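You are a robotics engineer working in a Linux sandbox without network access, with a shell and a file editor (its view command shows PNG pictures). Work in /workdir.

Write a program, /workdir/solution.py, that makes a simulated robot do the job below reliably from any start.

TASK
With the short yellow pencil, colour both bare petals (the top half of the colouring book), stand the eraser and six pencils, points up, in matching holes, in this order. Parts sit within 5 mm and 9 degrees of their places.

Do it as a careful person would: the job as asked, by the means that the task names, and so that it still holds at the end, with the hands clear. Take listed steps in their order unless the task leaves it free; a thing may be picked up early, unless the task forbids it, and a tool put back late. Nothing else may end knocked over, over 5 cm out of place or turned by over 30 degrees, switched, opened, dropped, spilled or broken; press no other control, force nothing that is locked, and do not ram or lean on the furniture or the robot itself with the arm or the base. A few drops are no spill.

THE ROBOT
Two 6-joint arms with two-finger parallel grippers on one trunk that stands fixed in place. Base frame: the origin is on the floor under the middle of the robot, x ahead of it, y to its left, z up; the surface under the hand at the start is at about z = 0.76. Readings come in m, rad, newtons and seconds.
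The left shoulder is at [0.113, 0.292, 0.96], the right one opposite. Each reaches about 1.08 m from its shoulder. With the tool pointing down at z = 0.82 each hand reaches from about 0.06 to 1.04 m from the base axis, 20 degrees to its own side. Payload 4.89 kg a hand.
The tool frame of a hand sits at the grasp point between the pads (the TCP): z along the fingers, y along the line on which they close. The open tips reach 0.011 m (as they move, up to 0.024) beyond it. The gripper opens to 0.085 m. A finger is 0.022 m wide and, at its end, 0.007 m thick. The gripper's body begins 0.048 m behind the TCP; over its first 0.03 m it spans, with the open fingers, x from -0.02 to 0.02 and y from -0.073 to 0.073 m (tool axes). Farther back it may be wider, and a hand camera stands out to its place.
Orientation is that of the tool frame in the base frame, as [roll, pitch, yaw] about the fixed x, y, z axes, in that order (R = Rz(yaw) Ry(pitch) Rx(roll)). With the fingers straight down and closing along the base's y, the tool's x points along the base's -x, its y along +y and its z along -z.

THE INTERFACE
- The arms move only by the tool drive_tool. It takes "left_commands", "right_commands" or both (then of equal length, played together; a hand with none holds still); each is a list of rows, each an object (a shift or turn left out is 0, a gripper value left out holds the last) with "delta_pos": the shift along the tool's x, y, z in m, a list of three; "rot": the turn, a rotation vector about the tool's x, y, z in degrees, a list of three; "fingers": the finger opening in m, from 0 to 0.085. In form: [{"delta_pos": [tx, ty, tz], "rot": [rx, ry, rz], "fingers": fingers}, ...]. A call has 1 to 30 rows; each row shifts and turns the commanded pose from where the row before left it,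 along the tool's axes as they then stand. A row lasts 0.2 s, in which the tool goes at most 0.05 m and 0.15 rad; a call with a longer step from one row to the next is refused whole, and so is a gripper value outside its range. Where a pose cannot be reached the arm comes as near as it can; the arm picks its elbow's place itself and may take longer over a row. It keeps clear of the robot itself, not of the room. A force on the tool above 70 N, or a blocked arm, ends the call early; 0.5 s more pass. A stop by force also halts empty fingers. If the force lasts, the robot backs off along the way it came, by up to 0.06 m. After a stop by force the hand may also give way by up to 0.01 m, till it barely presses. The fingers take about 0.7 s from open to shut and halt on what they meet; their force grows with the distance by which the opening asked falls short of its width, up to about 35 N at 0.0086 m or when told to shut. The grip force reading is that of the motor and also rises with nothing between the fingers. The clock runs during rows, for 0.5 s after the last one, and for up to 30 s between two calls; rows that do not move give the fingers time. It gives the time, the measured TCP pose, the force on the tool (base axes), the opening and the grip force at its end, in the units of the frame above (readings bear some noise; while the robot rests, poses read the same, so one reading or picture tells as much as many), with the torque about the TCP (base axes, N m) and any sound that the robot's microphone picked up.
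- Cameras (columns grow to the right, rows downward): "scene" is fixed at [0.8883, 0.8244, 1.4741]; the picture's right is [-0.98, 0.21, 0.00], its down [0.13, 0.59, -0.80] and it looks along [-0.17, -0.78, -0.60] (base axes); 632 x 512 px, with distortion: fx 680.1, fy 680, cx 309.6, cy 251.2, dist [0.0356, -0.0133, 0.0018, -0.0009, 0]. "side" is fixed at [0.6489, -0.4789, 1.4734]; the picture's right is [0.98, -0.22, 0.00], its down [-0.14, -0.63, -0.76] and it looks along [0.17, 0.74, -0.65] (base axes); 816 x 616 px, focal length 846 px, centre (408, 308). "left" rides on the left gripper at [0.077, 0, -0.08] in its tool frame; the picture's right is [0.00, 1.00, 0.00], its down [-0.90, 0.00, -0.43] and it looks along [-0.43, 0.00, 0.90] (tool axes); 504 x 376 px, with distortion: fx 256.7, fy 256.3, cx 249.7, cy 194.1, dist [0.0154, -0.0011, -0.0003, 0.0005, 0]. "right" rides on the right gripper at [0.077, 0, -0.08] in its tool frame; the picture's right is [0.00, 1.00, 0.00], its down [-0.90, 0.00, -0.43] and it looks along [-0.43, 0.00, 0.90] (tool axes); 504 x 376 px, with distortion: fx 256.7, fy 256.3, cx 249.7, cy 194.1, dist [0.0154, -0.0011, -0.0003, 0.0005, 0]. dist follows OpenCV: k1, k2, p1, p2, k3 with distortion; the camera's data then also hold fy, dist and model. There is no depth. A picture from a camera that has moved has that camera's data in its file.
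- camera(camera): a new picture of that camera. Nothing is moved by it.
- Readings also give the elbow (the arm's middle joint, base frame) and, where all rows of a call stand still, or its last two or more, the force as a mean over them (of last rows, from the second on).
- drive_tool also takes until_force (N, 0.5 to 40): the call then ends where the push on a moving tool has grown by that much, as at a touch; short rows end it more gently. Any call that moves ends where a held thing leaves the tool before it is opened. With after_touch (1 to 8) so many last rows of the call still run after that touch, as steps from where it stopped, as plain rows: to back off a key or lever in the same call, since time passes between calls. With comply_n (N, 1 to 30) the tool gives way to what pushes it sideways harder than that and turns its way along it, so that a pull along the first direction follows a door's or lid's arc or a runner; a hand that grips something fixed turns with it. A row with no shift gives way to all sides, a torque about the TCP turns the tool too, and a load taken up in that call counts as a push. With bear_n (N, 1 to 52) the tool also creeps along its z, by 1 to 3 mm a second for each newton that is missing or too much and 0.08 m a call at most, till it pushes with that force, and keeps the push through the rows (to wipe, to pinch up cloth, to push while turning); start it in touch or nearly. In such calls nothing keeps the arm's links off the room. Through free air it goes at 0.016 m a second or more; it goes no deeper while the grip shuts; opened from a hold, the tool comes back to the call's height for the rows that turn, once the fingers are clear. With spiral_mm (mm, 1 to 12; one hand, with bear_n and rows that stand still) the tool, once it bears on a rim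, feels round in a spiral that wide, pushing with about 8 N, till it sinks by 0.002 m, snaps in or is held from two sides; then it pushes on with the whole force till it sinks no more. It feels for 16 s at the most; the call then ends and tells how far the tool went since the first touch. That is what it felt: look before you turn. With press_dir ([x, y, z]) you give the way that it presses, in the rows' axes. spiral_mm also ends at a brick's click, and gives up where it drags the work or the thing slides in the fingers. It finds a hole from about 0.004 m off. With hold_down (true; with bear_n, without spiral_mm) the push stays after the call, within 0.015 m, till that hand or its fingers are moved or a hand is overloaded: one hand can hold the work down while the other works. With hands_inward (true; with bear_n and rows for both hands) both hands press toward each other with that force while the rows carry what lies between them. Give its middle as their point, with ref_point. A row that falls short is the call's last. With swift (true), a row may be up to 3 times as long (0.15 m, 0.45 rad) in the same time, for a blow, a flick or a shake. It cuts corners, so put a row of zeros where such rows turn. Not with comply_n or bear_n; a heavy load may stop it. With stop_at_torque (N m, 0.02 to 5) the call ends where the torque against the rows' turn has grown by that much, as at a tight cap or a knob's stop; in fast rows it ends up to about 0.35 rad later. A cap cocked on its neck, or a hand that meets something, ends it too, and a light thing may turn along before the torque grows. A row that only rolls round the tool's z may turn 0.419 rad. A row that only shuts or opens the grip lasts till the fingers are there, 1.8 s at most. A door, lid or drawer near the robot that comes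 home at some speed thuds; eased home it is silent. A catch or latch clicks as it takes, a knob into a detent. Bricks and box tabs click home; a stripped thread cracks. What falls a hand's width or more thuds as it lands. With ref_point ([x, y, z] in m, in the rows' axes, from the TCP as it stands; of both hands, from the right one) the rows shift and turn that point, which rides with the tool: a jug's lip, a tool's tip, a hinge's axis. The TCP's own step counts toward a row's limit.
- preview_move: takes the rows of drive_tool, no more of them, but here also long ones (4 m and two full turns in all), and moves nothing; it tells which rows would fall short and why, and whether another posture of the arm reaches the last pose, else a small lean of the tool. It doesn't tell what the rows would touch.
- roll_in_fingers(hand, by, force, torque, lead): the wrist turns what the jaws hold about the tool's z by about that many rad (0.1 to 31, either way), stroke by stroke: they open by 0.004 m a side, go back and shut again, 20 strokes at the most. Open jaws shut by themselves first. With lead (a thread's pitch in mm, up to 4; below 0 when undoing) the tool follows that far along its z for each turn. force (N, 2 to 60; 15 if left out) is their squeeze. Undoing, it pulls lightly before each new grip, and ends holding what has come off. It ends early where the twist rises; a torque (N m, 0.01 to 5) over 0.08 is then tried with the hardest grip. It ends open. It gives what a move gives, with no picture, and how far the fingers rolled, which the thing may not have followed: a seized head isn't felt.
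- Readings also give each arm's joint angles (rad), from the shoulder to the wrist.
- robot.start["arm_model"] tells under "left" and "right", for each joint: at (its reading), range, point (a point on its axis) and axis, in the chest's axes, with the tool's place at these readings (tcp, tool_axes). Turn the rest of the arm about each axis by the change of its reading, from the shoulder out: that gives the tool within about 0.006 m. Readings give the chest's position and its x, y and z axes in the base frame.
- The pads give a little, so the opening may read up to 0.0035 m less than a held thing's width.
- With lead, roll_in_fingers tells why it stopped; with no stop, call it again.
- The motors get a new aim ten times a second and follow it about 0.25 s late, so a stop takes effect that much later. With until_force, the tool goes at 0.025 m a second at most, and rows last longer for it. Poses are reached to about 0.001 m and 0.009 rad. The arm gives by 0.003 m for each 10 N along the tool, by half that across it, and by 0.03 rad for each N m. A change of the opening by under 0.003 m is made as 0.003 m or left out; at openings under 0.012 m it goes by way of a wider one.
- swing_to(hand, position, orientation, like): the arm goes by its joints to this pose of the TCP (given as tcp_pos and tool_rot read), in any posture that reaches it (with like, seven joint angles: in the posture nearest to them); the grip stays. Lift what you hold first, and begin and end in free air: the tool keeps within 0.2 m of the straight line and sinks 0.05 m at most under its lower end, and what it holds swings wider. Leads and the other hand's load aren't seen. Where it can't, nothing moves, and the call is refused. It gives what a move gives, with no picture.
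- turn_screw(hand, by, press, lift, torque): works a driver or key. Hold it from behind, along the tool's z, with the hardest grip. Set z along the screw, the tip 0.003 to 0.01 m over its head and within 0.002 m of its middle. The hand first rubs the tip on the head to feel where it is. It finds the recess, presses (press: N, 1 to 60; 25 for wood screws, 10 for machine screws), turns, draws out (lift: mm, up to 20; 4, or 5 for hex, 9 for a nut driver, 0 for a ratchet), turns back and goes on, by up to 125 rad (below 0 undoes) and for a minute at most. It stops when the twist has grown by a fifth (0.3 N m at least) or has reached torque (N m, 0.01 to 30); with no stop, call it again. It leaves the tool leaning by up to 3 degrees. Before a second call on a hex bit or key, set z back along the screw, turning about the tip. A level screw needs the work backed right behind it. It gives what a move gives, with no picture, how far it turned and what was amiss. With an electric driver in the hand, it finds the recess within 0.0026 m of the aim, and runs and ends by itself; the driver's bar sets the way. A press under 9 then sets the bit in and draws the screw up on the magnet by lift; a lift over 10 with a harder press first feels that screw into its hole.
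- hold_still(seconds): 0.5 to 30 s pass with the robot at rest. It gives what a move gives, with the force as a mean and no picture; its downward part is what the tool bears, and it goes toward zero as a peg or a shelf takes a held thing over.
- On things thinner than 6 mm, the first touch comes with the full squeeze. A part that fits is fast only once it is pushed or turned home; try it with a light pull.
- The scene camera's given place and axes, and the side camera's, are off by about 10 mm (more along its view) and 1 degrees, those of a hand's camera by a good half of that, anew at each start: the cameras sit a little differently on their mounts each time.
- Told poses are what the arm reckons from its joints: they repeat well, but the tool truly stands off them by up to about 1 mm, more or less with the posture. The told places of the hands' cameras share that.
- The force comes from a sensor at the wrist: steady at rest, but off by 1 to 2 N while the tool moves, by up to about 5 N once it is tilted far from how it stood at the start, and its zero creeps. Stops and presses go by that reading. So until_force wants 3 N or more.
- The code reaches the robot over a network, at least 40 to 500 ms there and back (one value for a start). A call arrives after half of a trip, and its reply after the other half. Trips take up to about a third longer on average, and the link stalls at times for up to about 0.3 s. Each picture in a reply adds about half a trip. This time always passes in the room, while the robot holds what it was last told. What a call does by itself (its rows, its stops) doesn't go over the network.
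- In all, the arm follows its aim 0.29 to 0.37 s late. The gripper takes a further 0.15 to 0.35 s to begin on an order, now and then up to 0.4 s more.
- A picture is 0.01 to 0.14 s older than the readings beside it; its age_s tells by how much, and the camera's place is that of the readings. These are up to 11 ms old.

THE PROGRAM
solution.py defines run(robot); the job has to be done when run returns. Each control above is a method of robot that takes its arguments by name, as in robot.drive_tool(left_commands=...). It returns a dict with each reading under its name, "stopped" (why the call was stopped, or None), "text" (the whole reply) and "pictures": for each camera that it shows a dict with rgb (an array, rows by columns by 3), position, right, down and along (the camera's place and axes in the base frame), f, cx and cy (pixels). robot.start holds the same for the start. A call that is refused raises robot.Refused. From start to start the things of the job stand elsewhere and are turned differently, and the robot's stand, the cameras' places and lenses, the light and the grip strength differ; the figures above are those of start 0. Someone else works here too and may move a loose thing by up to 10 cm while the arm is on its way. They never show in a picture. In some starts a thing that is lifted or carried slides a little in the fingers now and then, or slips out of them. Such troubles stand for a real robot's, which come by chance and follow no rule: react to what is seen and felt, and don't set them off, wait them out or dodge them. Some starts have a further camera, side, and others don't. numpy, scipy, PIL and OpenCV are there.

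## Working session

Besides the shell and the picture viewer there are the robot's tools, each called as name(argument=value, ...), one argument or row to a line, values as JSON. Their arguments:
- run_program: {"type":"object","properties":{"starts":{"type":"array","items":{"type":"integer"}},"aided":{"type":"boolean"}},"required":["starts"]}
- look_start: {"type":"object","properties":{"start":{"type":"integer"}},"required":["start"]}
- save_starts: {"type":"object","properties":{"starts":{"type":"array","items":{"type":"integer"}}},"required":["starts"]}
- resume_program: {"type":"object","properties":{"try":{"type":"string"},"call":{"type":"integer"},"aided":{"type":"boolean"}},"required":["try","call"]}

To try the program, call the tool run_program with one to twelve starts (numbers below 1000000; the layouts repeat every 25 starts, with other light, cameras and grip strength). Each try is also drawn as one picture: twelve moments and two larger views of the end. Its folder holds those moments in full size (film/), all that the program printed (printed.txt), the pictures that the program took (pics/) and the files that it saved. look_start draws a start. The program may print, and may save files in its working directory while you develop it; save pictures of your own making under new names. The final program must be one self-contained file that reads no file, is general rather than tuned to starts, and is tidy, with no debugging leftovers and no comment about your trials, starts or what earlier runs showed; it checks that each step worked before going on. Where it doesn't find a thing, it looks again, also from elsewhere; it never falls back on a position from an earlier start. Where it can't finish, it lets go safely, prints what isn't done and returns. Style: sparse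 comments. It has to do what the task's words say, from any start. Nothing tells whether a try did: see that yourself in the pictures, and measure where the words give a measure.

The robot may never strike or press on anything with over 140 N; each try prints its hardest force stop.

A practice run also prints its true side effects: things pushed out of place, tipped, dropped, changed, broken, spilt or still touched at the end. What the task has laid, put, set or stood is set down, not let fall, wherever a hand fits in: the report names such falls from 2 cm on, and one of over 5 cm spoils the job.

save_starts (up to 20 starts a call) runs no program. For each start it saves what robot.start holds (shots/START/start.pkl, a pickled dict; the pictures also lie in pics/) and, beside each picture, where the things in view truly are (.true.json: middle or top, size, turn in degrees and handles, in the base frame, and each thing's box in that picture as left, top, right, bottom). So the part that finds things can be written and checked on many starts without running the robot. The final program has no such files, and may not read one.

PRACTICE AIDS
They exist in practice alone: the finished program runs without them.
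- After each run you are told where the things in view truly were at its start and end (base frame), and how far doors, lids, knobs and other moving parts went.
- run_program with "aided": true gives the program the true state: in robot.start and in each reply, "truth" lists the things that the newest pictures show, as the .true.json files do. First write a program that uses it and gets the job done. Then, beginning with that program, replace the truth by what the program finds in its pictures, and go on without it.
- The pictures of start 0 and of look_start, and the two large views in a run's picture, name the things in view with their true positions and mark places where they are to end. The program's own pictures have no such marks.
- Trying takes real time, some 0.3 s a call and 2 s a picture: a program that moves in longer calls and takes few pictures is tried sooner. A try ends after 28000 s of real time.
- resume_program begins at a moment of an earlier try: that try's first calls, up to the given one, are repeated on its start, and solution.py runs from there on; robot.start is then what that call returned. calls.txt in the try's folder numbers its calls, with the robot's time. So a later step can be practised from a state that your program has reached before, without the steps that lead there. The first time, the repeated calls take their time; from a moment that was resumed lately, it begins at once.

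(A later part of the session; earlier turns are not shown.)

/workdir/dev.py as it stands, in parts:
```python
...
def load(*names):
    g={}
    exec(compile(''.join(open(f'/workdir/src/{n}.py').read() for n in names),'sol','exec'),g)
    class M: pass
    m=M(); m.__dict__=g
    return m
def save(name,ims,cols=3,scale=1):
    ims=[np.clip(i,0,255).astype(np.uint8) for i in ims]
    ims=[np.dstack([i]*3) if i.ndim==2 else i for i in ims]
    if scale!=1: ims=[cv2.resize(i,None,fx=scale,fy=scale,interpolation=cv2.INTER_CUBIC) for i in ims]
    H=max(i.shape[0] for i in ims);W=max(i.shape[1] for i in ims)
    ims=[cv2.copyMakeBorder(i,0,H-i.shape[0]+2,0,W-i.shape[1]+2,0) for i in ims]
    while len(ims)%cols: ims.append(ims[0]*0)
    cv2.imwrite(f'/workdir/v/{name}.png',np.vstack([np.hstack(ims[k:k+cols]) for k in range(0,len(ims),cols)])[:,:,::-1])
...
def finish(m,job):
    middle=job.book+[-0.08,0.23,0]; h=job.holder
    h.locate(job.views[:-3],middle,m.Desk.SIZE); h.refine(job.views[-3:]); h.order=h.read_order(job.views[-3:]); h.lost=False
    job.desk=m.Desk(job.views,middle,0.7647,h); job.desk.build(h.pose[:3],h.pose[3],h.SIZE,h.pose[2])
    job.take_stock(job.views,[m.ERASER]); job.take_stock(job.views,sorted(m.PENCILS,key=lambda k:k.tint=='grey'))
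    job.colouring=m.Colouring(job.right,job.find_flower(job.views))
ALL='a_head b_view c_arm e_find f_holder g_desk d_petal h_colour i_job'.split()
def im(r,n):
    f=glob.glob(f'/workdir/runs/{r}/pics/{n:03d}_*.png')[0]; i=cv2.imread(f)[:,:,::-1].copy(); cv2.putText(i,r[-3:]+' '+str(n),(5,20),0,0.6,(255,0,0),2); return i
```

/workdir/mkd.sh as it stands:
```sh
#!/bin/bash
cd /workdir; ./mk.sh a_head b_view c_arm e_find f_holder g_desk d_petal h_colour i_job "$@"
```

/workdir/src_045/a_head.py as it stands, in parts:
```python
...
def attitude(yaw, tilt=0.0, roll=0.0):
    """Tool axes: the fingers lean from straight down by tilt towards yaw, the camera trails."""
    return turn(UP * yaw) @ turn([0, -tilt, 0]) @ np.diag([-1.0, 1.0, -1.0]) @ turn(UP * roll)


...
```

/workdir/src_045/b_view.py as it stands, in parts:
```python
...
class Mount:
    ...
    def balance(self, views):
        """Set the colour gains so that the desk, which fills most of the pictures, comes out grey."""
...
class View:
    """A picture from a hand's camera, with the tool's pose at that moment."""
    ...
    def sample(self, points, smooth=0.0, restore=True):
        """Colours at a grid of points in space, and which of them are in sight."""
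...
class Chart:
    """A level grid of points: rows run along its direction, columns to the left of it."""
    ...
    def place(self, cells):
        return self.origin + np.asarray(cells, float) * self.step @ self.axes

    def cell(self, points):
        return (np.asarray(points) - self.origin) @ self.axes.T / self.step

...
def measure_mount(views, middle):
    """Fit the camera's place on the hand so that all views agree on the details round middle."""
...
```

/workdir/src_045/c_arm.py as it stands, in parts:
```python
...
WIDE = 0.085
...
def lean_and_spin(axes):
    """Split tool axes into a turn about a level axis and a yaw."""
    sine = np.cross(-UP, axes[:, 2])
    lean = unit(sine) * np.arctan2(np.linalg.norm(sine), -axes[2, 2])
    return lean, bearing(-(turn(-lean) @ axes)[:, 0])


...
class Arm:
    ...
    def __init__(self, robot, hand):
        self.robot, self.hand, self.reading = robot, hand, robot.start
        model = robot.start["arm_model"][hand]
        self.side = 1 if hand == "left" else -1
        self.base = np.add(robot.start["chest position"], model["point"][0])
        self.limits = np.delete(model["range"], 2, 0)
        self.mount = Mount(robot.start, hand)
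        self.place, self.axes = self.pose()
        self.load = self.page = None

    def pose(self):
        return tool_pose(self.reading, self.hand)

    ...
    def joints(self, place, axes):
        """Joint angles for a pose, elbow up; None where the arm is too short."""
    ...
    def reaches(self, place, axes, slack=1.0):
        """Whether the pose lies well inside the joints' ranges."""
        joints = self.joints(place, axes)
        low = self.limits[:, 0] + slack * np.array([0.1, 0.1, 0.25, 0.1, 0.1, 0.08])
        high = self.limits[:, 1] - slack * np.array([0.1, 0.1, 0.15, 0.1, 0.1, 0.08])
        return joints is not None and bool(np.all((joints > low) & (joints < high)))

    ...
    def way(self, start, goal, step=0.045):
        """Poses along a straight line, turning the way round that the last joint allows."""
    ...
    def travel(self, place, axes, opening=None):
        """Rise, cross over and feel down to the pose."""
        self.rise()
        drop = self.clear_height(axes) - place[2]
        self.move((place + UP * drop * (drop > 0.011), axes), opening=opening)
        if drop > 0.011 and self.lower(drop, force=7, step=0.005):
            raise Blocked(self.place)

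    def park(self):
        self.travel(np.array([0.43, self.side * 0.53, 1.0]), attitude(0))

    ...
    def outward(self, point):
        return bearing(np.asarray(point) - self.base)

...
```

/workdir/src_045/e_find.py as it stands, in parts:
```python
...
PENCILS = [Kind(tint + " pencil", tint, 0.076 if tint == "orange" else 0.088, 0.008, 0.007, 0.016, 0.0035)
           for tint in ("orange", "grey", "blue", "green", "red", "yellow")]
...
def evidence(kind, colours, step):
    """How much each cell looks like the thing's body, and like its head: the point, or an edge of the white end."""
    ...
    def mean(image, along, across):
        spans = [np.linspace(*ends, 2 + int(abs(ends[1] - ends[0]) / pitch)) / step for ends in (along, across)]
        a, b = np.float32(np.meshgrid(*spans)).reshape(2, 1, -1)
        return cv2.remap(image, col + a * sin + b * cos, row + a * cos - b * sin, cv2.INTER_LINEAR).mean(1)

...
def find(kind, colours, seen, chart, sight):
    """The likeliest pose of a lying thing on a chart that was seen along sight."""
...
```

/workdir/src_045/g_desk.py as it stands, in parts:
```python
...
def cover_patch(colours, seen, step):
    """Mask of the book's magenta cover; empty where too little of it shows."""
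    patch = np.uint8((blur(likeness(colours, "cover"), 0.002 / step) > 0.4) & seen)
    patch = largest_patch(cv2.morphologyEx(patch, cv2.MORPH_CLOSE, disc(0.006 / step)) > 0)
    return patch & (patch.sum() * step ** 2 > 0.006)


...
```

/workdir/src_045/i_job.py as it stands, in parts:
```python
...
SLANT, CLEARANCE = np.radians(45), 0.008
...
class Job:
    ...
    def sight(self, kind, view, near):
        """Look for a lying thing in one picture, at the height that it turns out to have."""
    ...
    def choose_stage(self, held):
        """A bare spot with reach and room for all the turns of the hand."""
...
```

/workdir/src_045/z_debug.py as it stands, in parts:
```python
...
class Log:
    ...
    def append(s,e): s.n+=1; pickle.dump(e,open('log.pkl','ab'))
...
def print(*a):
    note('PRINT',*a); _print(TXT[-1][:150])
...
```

View /workdir/v/a.png

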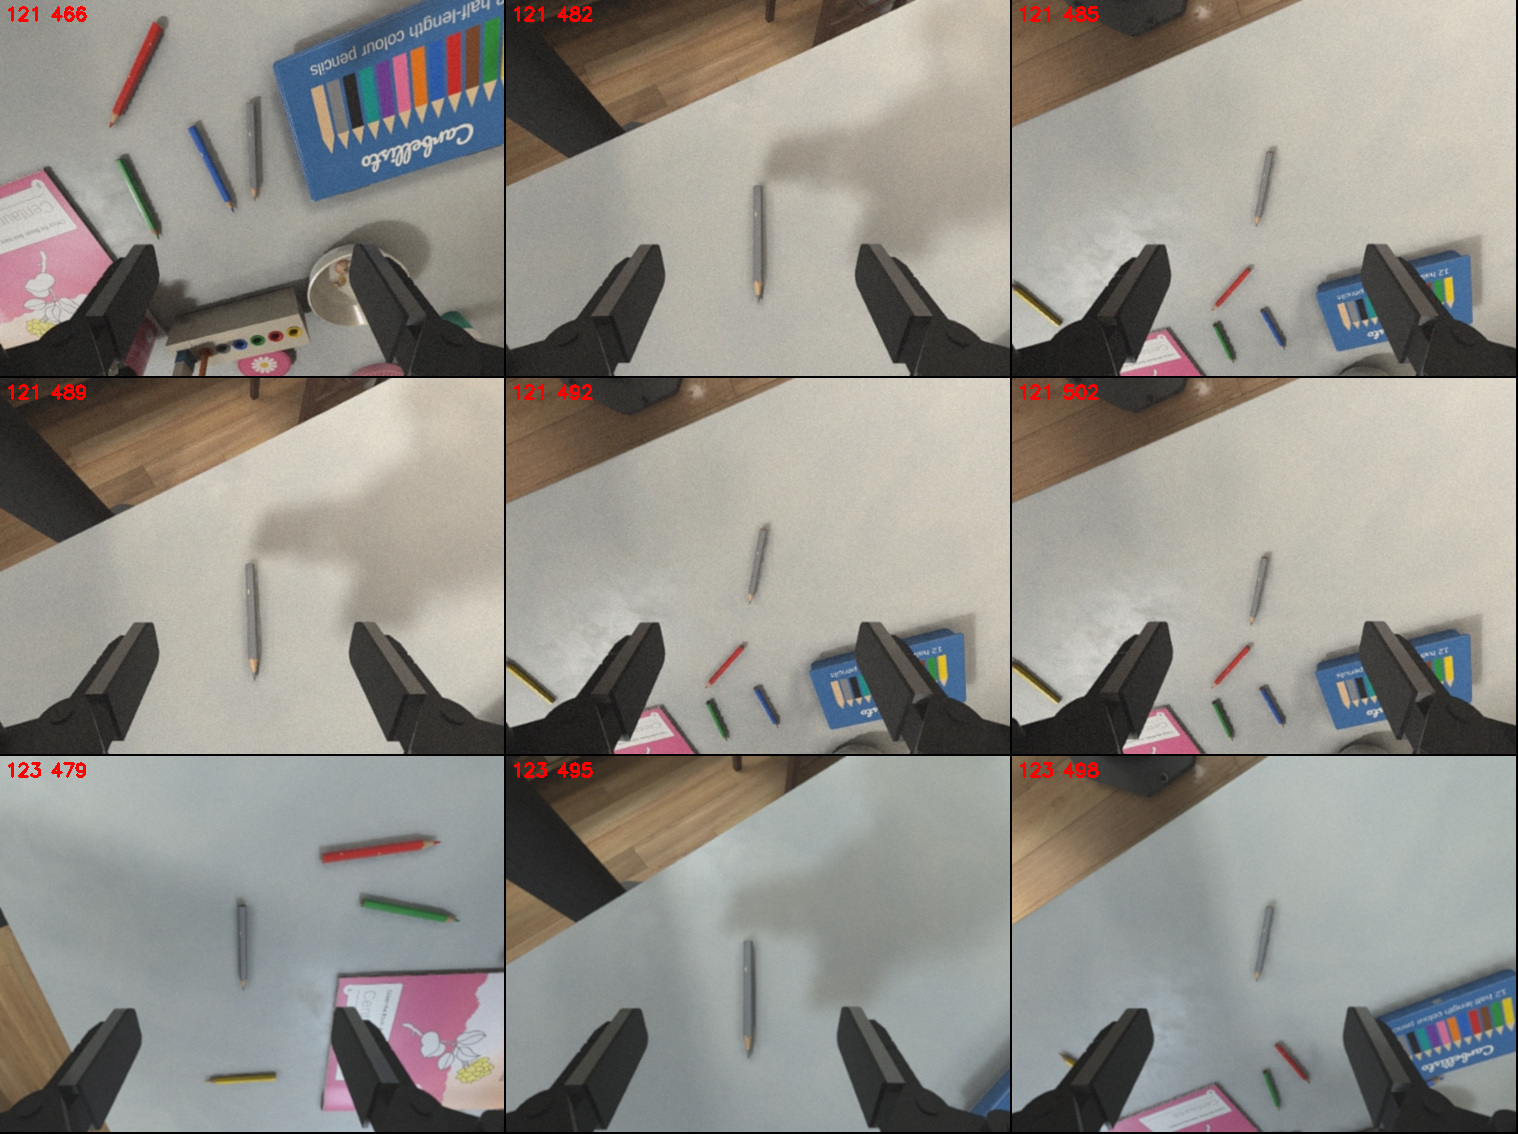

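save_starts(
  starts=[121,122,123],
)

```text
shots/121: start.pkl, pics/000_scene.true.json, pics/000_right.true.json, pics/000_left.true.json, pics/000_side.true.json
shots/122: start.pkl, pics/000_scene.true.json, pics/000_right.true.json, pics/000_left.true.json, pics/000_side.true.json
shots/123: start.pkl, pics/000_scene.true.json, pics/000_right.true.json, pics/000_left.true.json, pics/000_side.true.json
```

```bash
cd /workdir && cat >> dev.py <<'E'
def plain(m,run):
    """Job after the survey, from the pictures of a plain run."""
    s=int(run.split('start')[1]); st=pickle.load(open(f'/workdir/shots/{s}/start.pkl','rb'))
    class R: start=st; Refused=KeyError
    job=m.Job(R()); arms=dict(zip(m.HANDS,job.arms))
    F=sorted([(int(os.path.basename(f).split('_')[0]),f) for f in glob.glob(f'/workdir/runs/{run}/pics/*.png') if '000_' not in f[-15:].split('/')[-1][:4]])
    F={n:f for n,f in F if n}
    def view(n,w=0.085):
        p=json.load(open(F[n][:-3]+'json')); p['rgb']=cv2.imread(F[n])[:,:,::-1].copy()
        return m.View(p,arms[F[n].split('_')[-1][:-4]].mount,w)
    job.view=view; job.F=F
    N=list(F); hands=[F[n].split('_')[-1][:-4] for n in N]
    a=hands.index('left'); b=min(hands.index('right',a),a+20)
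    right,left=N[:a],N[a:b]
    v=view(N[0]); v.mount.balance([v]); c=m.Chart([0.75,0,0.76],(0.9,1.2),0.003); job.book=c.points[m.cover_patch(*v.sample(c.points),c.step)].mean(0)
    job.views=[]
    for arm,ns in ((job.right,right),(job.left,left[:-3])):
        own=[view(n) for n in ns]; arm.mount.balance(own); miss,d=m.measure_mount(own,job.book); arm.page=float(np.median(d[:,2])); job.views+=own
    job.views+=[view(n) for n in left[-3:]]
    finish(m,job); job.survey_end=left[-1]
    return job
E
cat > t70.py <<'E'
from dev import *
m=load(*ALL); G=m.PENCILS[1]
ims=[]
for run,ns,near in (('045_start121',(482,489),[0.577,0.24,0.763]),('045_start123',(495,),None)):
    job=plain(m,run); print({k.tint:(v.place.round(3),round(v.score,2)) for k,v in job.desk.lying.items()})
    job.desk.lying={}
    near=np.array(near) if near else job.choose_stage(G)
    for n in ns:
        v=job.view(n)
        if run.endswith('123'):
            p,a=v.pose(); r=a@v.sight([245,240]); near=p+r*(0.763-p[2])/r[2]
        for size in (0.3,0.14):
            ch=m.Chart([*near[:2],0.7635],(size,size),size/400+0.0002); col,seen=v.sample(ch.points)
            t=m.find(G,col,seen,ch,near-v.pose()[0]); print(run,n,size,t)
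            b,h=m.evidence(G,col,ch.step)
            i=np.uint8(np.clip(col,0,255))*seen[...,None]; c=ch.cell(t.place); cv2.circle(i,(int(c[1]),int(c[0])),5,(255,0,0),1)
            ims+=[i,np.dstack([h*seen*255,b*seen*255,b*seen*255])]
save('a',ims,4)
E
python t70.py
```

```text
{'sleeve': (array([0.855, 0.143, 0.766]), 0.62), 'orange': (array([0.652, 0.063, 0.764]), 1.3), 'blue': (array([0.782, 0.179, 0.764]), 0.57), 'green': (array([0.785, 0.101, 0.764]), 0.82), 'red': (array([0.69 , 0.149, 0.764]), 1.19), 'yellow': (array([0.733, 0.039, 0.767]), 0.94), 'grey': (array([0.777, 0.217, 0.764]), 0.44)}
045_start121 482 0.3 Sighting(place=array([0.4301, 0.1587, 0.7635]), yaw=np.float64(-1.5817963267948967), score=1.2627745866775513)
045_start121 482 0.14 Sighting(place=array([0.5745, 0.238 , 0.7635]), yaw=np.float64(-0.5405987755982977), score=0.9315899610519409)
045_start121 489 0.3 Sighting(place=array([0.4299, 0.1576, 0.7635]), yaw=np.float64(-1.5737963267948967), score=1.2929835319519043)
045_start121 489 0.14 Sighting(place=array([0.5745, 0.2378, 0.7635]), yaw=np.float64(-0.5405987755982977), score=0.9573447704315186)
{'sleeve': (array([0.883, 0.084, 0.766]), 1.04), 'orange': (array([0.859, 0.01 , 0.764]), 1.17), 'blue': (array([0.869, 0.231, 0.764]), 0.64), 'green': (array([0.783, 0.051, 0.764]), 0.75), 'red': (array([0.748, 0.103, 0.764]), 1.03), 'yellow': (array([0.812, 0.143, 0.764]), 1.17), 'grey': (array([0.636, 0.02 , 0.764]), 0.71)}
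045_start123 495 0.3 Sighting(place=array([0.4288, 0.1007, 0.7635]), yaw=np.float64(-1.5677963267948964), score=0.6541469693183899)
045_start123 495 0.14 Sighting(place=array([0.5725, 0.1498, 0.7635]), yaw=np.float64(-0.6880382858376173), score=1.0417135953903198)
```

View /workdir/v/a.png

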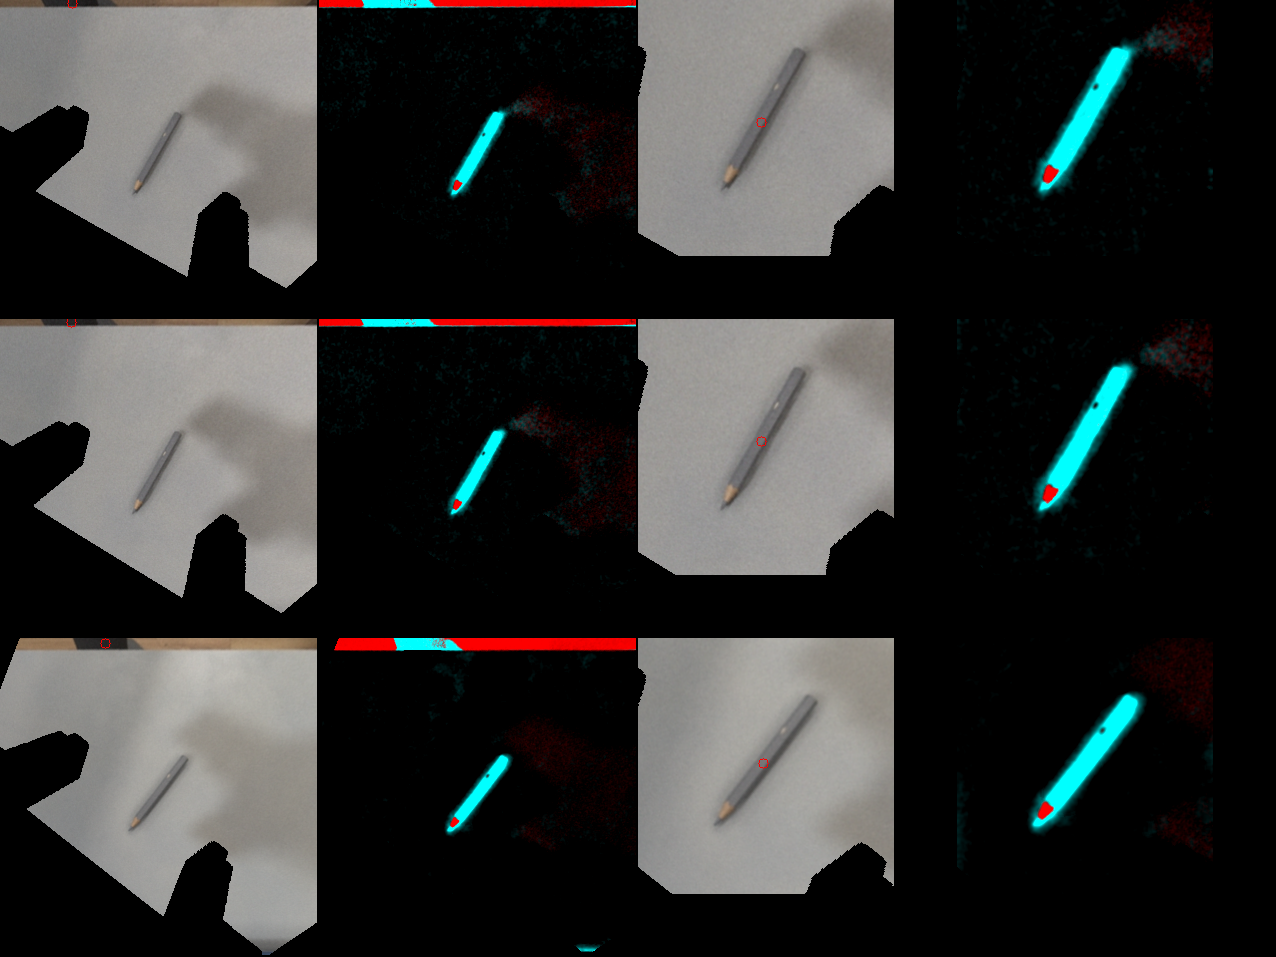

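```bash
cd /workdir && python -c "
from dev import *
save('a',[im('045_start122',n) for n in (521,537,540,542,544,546,613,616,627)],3)
"; sed -n 470,500p runs/045_start122/calls.txt | tr '\n' ';'; ls runs/045_start122/pics/*.png | xargs -n1 basename | sort -n | awk -F_ '$1>636' | sed 's/.png//' | tr '\n' ' '
```

```text
470 775.2 s drive_tool;471 776.9 s drive_tool;472 777.1 s camera;473 780.0 s drive_tool;474 780.2 s camera;475 782.3 s drive_tool;476 786.8 s drive_tool;477 791.4 s drive_tool;478 792.9 s drive_tool;479 794.2 s drive_tool;480 795.7 s drive_tool;481 802.4 s drive_tool;482 807.0 s drive_tool;483 810.8 s drive_tool;484 812.3 s drive_tool;485 813.8 s drive_tool;486 815.0 s drive_tool;487 821.5 s drive_tool;488 824.4 s drive_tool;489 824.6 s camera;490 826.2 s drive_tool;491 828.5 s drive_tool;492 828.7 s camera;493 831.3 s drive_tool;494 831.5 s camera;495 833.1 s drive_tool;496 833.3 s camera;497 834.9 s drive_tool;498 835.1 s camera;499 836.7 s drive_tool;500 836.9 s camera;638_left 650_left 653_left 656_left 659_left 662_left 665_left 668_left 671_left 682_left 685_left 693_left 705_left 708_left 711_left 714_left 717_left 720_left 723_left 726_left 737_left 740_left 748_left 759_left 762_left 764_left 767_left 783_left 791_left 803_left 811_left 822_left 830_left 842_left 850_left 861_left 870_left 881_left 889_left 900_left 909_left 920_left 928_left 939_left 948_left 950_left 960_left 968_left 979_left 988_left 998_left 1013_left 1021_left 1031_left 1044_left 1047_left 1062_left 1070_left 1080_left 1082_left 1102_left 1105_left 1120_left 1129_left 1138_left 1149_left 1152_left 1155_left 1158_left 1161_left 1163_left 1165_left 1167_left 1169_left 1171_left 1173_left 1175_left 1177_left 1179_left 1181_left 1183_left 1187_right 1189_right 1191_right 1193_right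 1196_left 1198_left 1201_left 1204_left 1206_left 1208_left 1210_left 1212_left 1214_left 1216_left 1218_left 1220_left 1222_left 1224_left 1226_left 1229_right 1231_right 1233_right 1235_right 1237_right 
```

View /workdir/v/a.png

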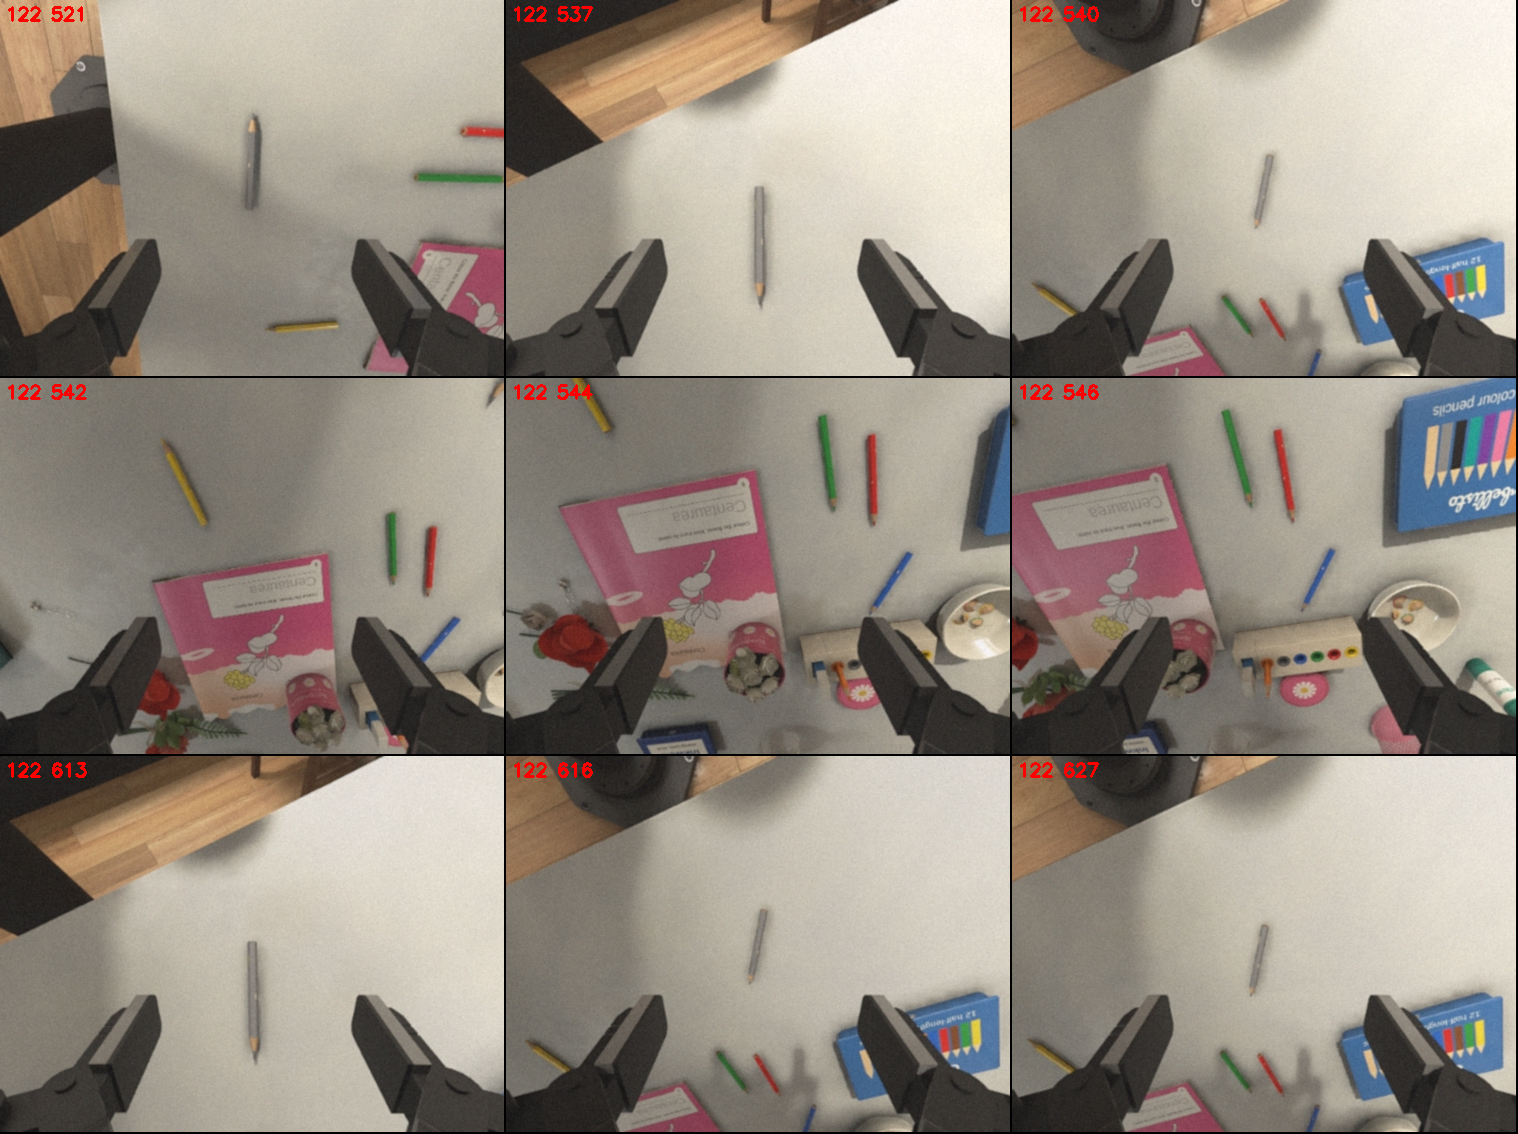

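View /workdir/runs/045_start122/film.png

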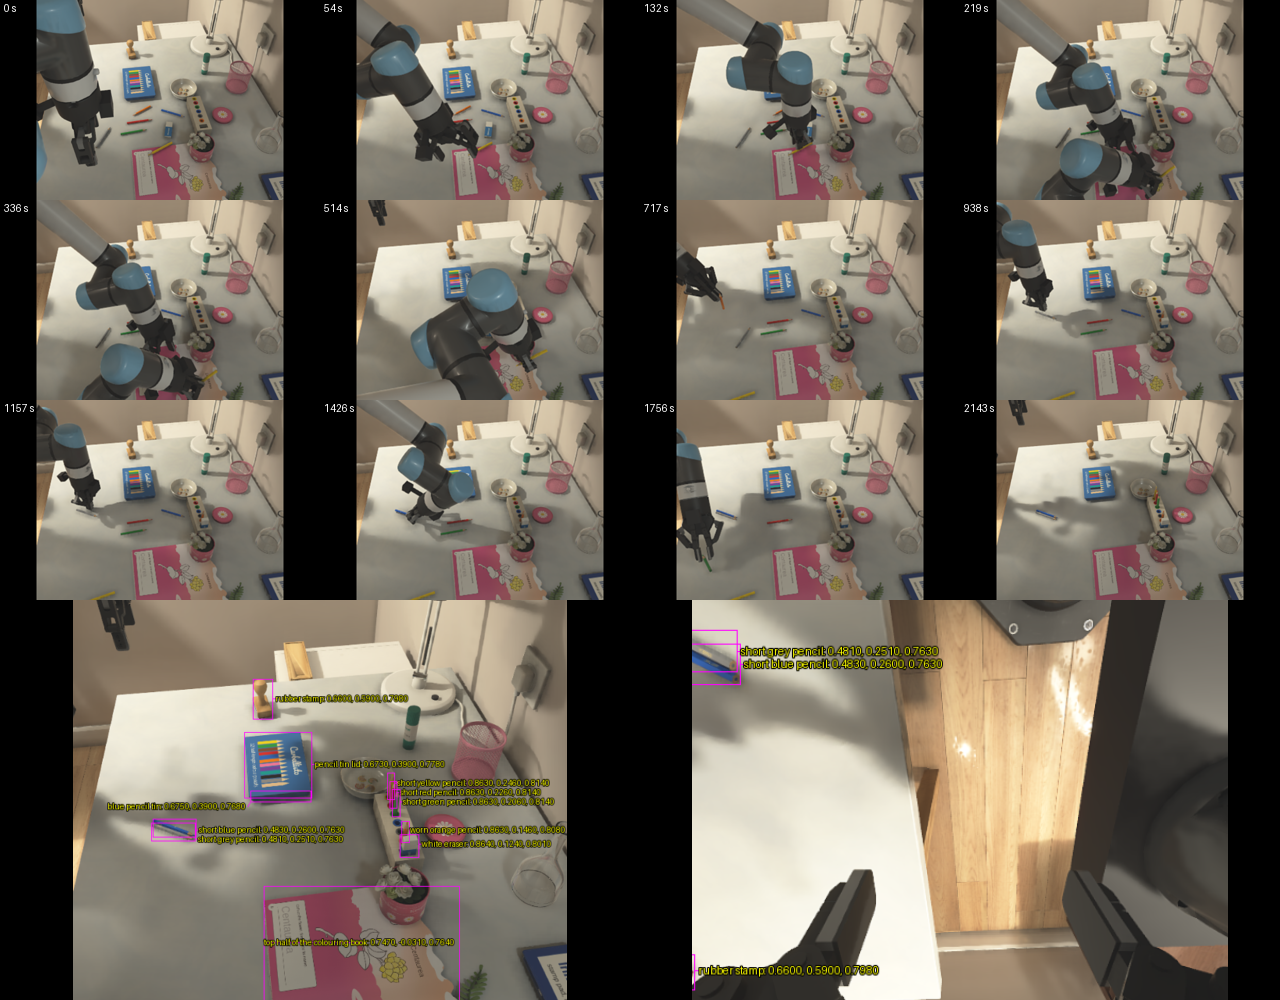

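```bash
cd /workdir && cat > t71.py <<'E'
from dev import *
m=load(*ALL); G=m.PENCILS[1]
job=plain(m,'045_start122'); job.desk.lying={}
for n in job.F:
    if 519<=n<=830 and not 542<=n<=609 or n>1135:
        v=job.view(n); lean,spin=m.lean_and_spin(v.tool_axes)
        print(n,job.F[n].split('_')[-1][:-4],v.tool_place.round(3),round(np.degrees(spin)),round(np.degrees(np.linalg.norm(lean))),end=' | ')
for n in (537,540,613,616,627):
    v=job.view(n); near=np.array([0.481,0.251,0.763])
    for size in (0.3,0.14):
        ch=m.Chart([*near[:2],0.7635],(size,size),size/400+0.0002); col,seen=v.sample(ch.points)
        print(n,size,m.find(G,col,seen,ch,near-v.pose()[0]))
print(job.robot.start['arm_model']['right']['range'])
E
python t71.py; tail -32 runs/045_start122/calls.txt | tr '\n' ';'
```

```text
519 left [0.492 0.2   0.924] -27 0 | 521 left [0.45  0.154 0.899] -84 0 | 537 left [0.502 0.243 0.851] -31 45 | 540 left [0.439 0.275 0.929] -21 0 | 613 left [0.502 0.242 0.851] -32 45 | 616 left [0.44  0.274 0.928] -21 0 | 627 left [0.441 0.275 0.928] -21 0 | 630 left [0.518 0.233 0.85 ] -33 45 | 638 left [0.462 0.267 0.87 ] -31 43 | 650 left [0.502 0.242 0.85 ] -31 45 | 653 left [0.454 0.316 0.89 ] -66 32 | 656 left [0.417 0.232 0.89 ] 24 32 | 659 left [0.438 0.274 0.928] -21 0 | 662 left [0.503 0.241 0.851] -32 45 | 665 left [0.456 0.316 0.89 ] -66 32 | 668 left [0.419 0.232 0.891] 24 32 | 671 left [0.44  0.274 0.929] -21 0 | 682 left [0.441 0.274 0.928] -21 0 | 685 left [0.509 0.241 0.851] -33 45 | 693 left [0.462 0.267 0.87 ] -31 43 | 705 left [0.502 0.242 0.851] -31 45 | 708 left [0.455 0.317 0.891] -66 31 | 711 left [0.419 0.232 0.89 ] 23 31 | 714 left [0.439 0.274 0.929] -21 0 | 717 left [0.504 0.242 0.851] -32 45 | 720 left [0.457 0.317 0.891] -66 31 | 723 left [0.42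  0.232 0.891] 23 32 | 726 left [0.441 0.275 0.929] -21 0 | 737 left [0.44  0.275 0.928] -21 0 | 740 left [0.509 0.251 0.85 ] -32 45 | 748 left [0.462 0.267 0.87 ] -31 43 | 759 left [0.503 0.243 0.851] -31 45 | 762 left [0.711 0.261 0.9  ] -30 35 | 764 left [0.742 0.233 0.929] -15 0 | 767 left [0.725 0.253 0.901] -30 20 | 783 left [0.501 0.244 0.85 ] -31 45 | 791 left [0.461 0.268 0.87 ] -31 43 | 803 left [0.502 0.243 0.85 ] -31 45 | 811 left [0.462 0.268 0.871] -32 43 | 822 left [0.503 0.242 0.85 ] -31 45 | 830 left [0.462 0.267 0.87 ] -31 43 | 1138 left [0.85  0.257 0.906] -35 45 | 1149 left [0.825 0.274 0.849] -34 45 | 1152 left [0.808 0.186 0.89 ] 0 25 | 1155 left [0.455 0.316 0.889] -66 31 | 1158 left [0.419 0.232 0.89 ] 23 32 | 1161 left [0.439 0.274 0.928] -21 0 | 1163 left [0.586 0.042 0.951] -10 0 | 1165 left [0.686 0.112 0.952] -10 0 | 1167 left [0.707 0.202 0.952] -10 0 | 1169 left [0.687 0.292 0.952] -10 0 | 1171 left [0.576 0.163 0.952] -10 0 | 1173 left [0.567 0.302 0.952] -10 0 | 1175 left [0.557 0.442 0.953] -10 0 | 1177 left [0.437 0.522 0.952] -10 0 | 1179 left [0.426 0.383 0.953] -10 0 | 1181 left [0.427 0.242 0.952] -10 0 | 1183 left [0.436 0.102 0.952] -10 0 | 1187 right [0.585 0.04  0.947] -10 0 | 1189 right [ 0.455 -0.011  0.948] -10 0 | 1191 right [ 0.455 -0.169  0.947] -10 0 | 1193 right [ 0.604 -0.12   0.948] -10 0 | 1196 left [ 0.628 -0.076  0.9  ] -87 0 | 1198 left [ 0.623 -0.002  0.889] -85 31 | 1201 left [ 0.561 -0.07   0.889] 4 32 | 1204 left [ 0.595 -0.037  0.928] -41 0 | 1206 left [0.557 0.012 0.952] -10 0 | 1208 left [0.657 0.082 0.952] -10 0 | 1210 left [0.677 0.172 0.952] -10 0 | 1212 left [0.657 0.261 0.952] -10 0 | 1214 left [0.546 0.132 0.952] -10 0 | 1216 left [0.537 0.271 0.952] -10 0 | 1218 left [0.527 0.412 0.952] -10 0 | 1220 left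 [0.407 0.493 0.953] -10 0 | 1222 left [0.397 0.353 0.953] -10 0 | 1224 left [0.397 0.212 0.952] -10 0 | 1226 left [0.407 0.073 0.952] -10 0 | 1229 right [0.556 0.01  0.947] -10 0 | 1231 right [ 0.424 -0.039  0.947] -10 0 | 1233 right [ 0.425 -0.199  0.947] -10 0 | 1235 right [ 0.575 -0.149  0.947] -10 0 | 1237 right [0.276 0.417 0.902] 90 0 | 537 0.3 Sighting(place=array([0.3333, 0.1658, 0.7635]), yaw=np.float64(1.582796326794897), score=0.9764490723609924)
537 0.14 Sighting(place=array([0.4798, 0.2572, 0.7635]), yaw=np.float64(-0.5695987755982994), score=0.9503774046897888)
540 0.3 Sighting(place=array([0.4813, 0.2565, 0.7635]), yaw=np.float64(-0.5715987755983001), score=0.7077308893203735)
540 0.14 Sighting(place=array([0.4814, 0.2565, 0.7635]), yaw=np.float64(-0.5715987755983001), score=0.7510157227516174)
613 0.3 Sighting(place=array([0.3338, 0.1491, 0.7635]), yaw=np.float64(-1.5707963267948966), score=0.9593990445137024)
613 0.14 Sighting(place=array([0.4799, 0.2573, 0.7635]), yaw=np.float64(-0.5665987755982993), score=0.9756438136100769)
616 0.3 Sighting(place=array([0.4813, 0.2562, 0.7635]), yaw=np.float64(-0.5805987755983004), score=0.7393905520439148)
616 0.14 Sighting(place=array([0.4813, 0.2562, 0.7635]), yaw=np.float64(-0.5795987755982992), score=0.7768713235855103)
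627 0.3 Sighting(place=array([0.4956, 0.2471, 0.7635]), yaw=np.float64(-0.5775987755982985), score=0.6460325121879578)
627 0.14 Sighting(place=array([0.4959, 0.2469, 0.7635]), yaw=np.float64(-0.5805987755982986), score=0.6769315600395203)
[[-2.96706, 2.96706], [-1.65806, 1.95477], [0.0, 0.0], [0.03491, 2.86234], [-1.15192, 4.76475], [-2.96706, 2.96706], [-3.05433, 3.05433]]
1150 2099.8 s camera;1151 2101.6 s drive_tool;1152 2101.8 s camera;1153 2104.5 s drive_tool;1154 2104.7 s camera;1155 2106.5 s drive_tool;1156 2106.7 s camera;1157 2108.5 s drive_tool;1158 2108.7 s camera;1159 2110.5 s drive_tool;1160 2110.8 s camera;1161 2113.9 s drive_tool;1162 2118.3 s drive_tool;1163 2118.6 s camera;1164 2121.3 s drive_tool;1165 2121.5 s camera;1166 2123.3 s drive_tool;1167 2123.5 s camera;1168 2125.4 s drive_tool;1169 2125.6 s camera;1170 2131.2 s drive_tool;1171 2131.4 s camera;1172 2132.8 s drive_tool;1173 2133.9 s drive_tool;1174 2135.2 s drive_tool;1175 2136.4 s drive_tool;1176 2137.7 s drive_tool;1177 2139.0 s drive_tool;1178 2140.1 s drive_tool;1179 2141.2 s drive_tool;1180 2142.2 s drive_tool;1181 2143.3 s drive_tool;
```

```bash
cd /workdir && cat mk.sh && cat > src/z_prev.py <<'E'
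import pickle
def run(robot):
    job=Job(robot); job.right.park(); job.left.travel(np.array([0.55,0.25,0.92]),attitude(-0.3),WIDE)
    def pv(arm,place,axes):
        rows=[];p,a=arm.place,arm.axes
        W=arm.way((p,a),(place,axes),0.3); W=W[::-1][::3][::-1]
        for q,b in W:
            rows.append({"delta_pos":(a.T@(q-p)).tolist(),"rot":Rotation.from_matrix(a.T@b).as_rotvec(degrees=True).tolist()}); p,a=q,b
        r=robot.preview_move(**{arm.hand+'_commands':rows}); return r
    for x in (0.40,0.44,0.46,0.48,0.5,0.52):
        pl,ax=np.array([x,0.267,0.87]),attitude(-0.54,SLANT)
        r=pv(job.left,pl,ax); print(x,job.left.joints(pl,ax).round(2),r['text'][:400])
    print({k:v for k,v in r.items() if k!='pictures'})
    job.left.park(); job.right.travel(np.array([0.55,-0.1,0.92]),attitude(0),WIDE)
    for pl,yaw in (([0.276,0.417,0.9],1.57),([0.4,0.3,0.9],1.0),([0.5,0.3,0.9],0.6),([0.5,0.4,0.9],0.6),([0.4,0.2,0.9],0.6)):
        r=pv(job.right,np.array(pl),attitude(yaw)); print(pl,r['text'][:400])
E
./mkd.sh z_prev
```

```text
#!/bin/bash
cd /workdir/src; cat $(for n in "$@"; do echo $n.py; done) > ../solution.py; python -m py_compile ../solution.py
```

run_program(
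  starts=[122],
)

```text
start 122: the program crashed; ended at 13 s after 13 calls; force stops 0; side effects: none; picture: runs/047_start122/film.png
truly, at the start (base frame, m): short yellow pencil middle [0.715, 0.078, 0.768], turned -157.0 degrees; top half of the colouring book middle [0.746, -0.031, 0.764], turned to -0.0 degrees (shut 0.0, open 178.0); white eraser middle [0.754, 0.148, 0.766], turned 75.0 degrees; short red pencil middle [0.663, 0.2, 0.763], turned 2.0 degrees; short green pencil middle [0.64, 0.159, 0.763], turned 4.0 degrees; short blue pencil middle [0.782, 0.219, 0.763], turned -30.0 degrees; short grey pencil middle [0.54, 0.153, 0.763], turned 59.0 degrees; worn orange pencil middle [0.673, 0.247, 0.763], turned -152.0 degrees; pencil tin lid middle [0.673, 0.39, 0.778], turned to -0.0 degrees (shut 0.0, open 112.0); colouring book middle [0.744, -0.013, 0.761], turned -90.0 degrees; pearl hair pin middle [0.732, -0.16, 0.763], turned -90.0 degrees; blue pencil tin middle [0.675, 0.39, 0.768], turned -90.0 degrees; red fabric rose middle [0.782, -0.189, 0.783], turned -90.0 degrees; pearl hair pin middle [0.643, -0.252, 0.763], turned -20.0 degrees; rubber stamp middle [0.66, 0.59, 0.798], turned -82.0 degrees; white fabric blossom middle [0.742, -0.231, 0.769], turned -90.0 degrees
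truly, at the end (base frame, m): short yellow pencil middle [0.715, 0.078, 0.768], turned -157.0 degrees; top half of the colouring book middle [0.746, -0.031, 0.764], turned to -0.0 degrees (shut 0.0, open 178.0); white eraser middle [0.754, 0.148, 0.766], turned 75.0 degrees; short red pencil middle [0.663, 0.2, 0.763], turned 2.0 degrees; short green pencil middle [0.64, 0.159, 0.763], turned 4.0 degrees; short blue pencil middle [0.782, 0.219, 0.763], turned -30.0 degrees; short grey pencil middle [0.54, 0.153, 0.763], turned 59.0 degrees; worn orange pencil middle [0.673, 0.247, 0.763], turned -152.0 degrees; pearl hair pin middle [0.732, -0.16, 0.763], turned -90.0 degrees; pearl hair pin middle [0.643, -0.252, 0.763], turned -20.0 degrees; colouring book middle [0.744, -0.013, 0.761], turned -90.0 degrees; white fabric blossom middle [0.742, -0.231, 0.769], turned -90.0 degrees; red fabric rose middle [0.782, -0.189, 0.783], turned -90.0 degrees; sharpener switch middle [0.692, -0.372, 0.87], slid to 0.0 (shut 0.0, open 0.016); rubber stamp middle [0.66, 0.59, 0.798], turned -82.0 degrees; electric pencil sharpener middle [0.665, -0.38, 0.812], turned -90.0 degrees
truly, parts that move: top half of the colouring book turns from 0 (shut) to 178 (open) degrees: -0 at the start, -0 to -0 on the way, -0 at the end; pencil tin lid turns from 0 (shut) to 112 (open) degrees: -0 at the start, -0 to -0 on the way, -0 at the end; sharpener switch slides from 0 (shut) to 16 (open) mm: 0 at the start, 0 to 0 on the way, 0 at the end; shavings drawer slides from 0 (shut) to 42 (open) mm: 0 at the start, 0 to 0 on the way, 0 at the end
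0.4 [-0.39  0.13  2.98  3.64  0.97 -0.76] left hand would fall short: row 3 (row 3: the arm would meet the robot's body; short by 0.032 m and 0.175 rad; another posture of the arm reaches the last pose)
0.44 [-0.31  0.2   2.85  3.64  1.01 -0.68] left hand would fall short: row 3 (row 3: the arm would meet the robot's body; short by 0.012 m and 0.087 rad; no clear posture reaches the last pose from here; it does with the tool turned by [-0.157, 0.087, -0.192] rad about the base axes)
0.46 [-0.28  0.23  2.8   3.62  1.03 -0.65] left hand would fall short: row 3 (row 3: the arm would meet the robot's body; short by 0.003 m and 0.017 rad; no clear posture reaches the last pose from here; it does with the tool turned by [-0.157, 0.087, -0.192] rad about the base axes)
0.48 [-0.26  0.25  2.74  3.6   1.04 -0.63] every row is in reach
0.5 [-0.24  0.28  2.68  3.58  1.05 -0.61] every row is in reach
0.52 [-0.23  0.3   2.63  3.55  1.06 -0.6 ] every row is in reach
{'stopped': None, 'text': 'every row is in reach', 'every row is in reach': ''}
[0.276, 0.417, 0.9] every row is in reach
[0.4, 0.3, 0.9] every row is in reach
[0.5, 0.3, 0.9] every row is in reach
Traceback (most recent call last):
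  File "solution.py", line 1718, in run
    r=pv(job.right,np.array(pl),attitude(yaw)); print(pl,r['text'][:400])
  File "solution.py", line 1708, in pv
    W=arm.way((p,a),(place,axes),0.3); W=W[::-1][::3][::-1]
  File "solution.py", line 374, in way
    raise Trouble("out of reach")
<run_path>.Trouble: out of reach
```

```bash
cd /workdir && cat > src/z_prev.py <<'E'
def run(robot):
    job=Job(robot); job.right.park(); job.left.park()
    def pv(arm,goals):
        rows=[];p,a=arm.place,arm.axes; el=0
        for g in goals:
            el=max([el]+[(lambda j: 9 if j is None else j[2])(arm.joints(*q)) for q in arm.way((p,a),g)])
            W=arm.way((p,a),g,0.045); W=W[::-1][::4][::-1]
            for q,b in W:
                rows.append({"delta_pos":(a.T@(q-p)).tolist(),"rot":Rotation.from_matrix(a.T@b).as_rotvec(degrees=True).tolist()}); p,a=q,b
        return round(float(el),2),len(rows),robot.preview_move(**{arm.hand+'_commands':rows})['text'].replace('hand would fall short','').replace('every row is in reach','ok')[:75]
    for arm in job.arms[::-1]:
        home=(arm.place,arm.axes)
        for x,y in ((0.276,0.417),(0.36,0.0),(0.36,0.15),(0.36,0.3),(0.42,0.1),(0.42,0.25),(0.5,0.3),(0.6,0.4)):
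            for dy,tilt in ((0,0),(0,0.6),(np.pi/2,0),(-np.pi/2,0)) if arm is job.right else ((0,0.6),):
                pl=np.array([x,-arm.side*y,0.9]); ax=attitude(arm.outward(pl)+dy,tilt)
                try: print(arm.hand[0],x,y,round(np.degrees(arm.outward(pl))),round(dy,1),tilt,int(arm.reaches(pl,ax)),*pv(arm,[(pl,ax),home]))
                except (Trouble,robot.Refused) as e: print(x,y,str(e)[:60])
E
./mkd.sh z_prev
```

```text
(no output)
```

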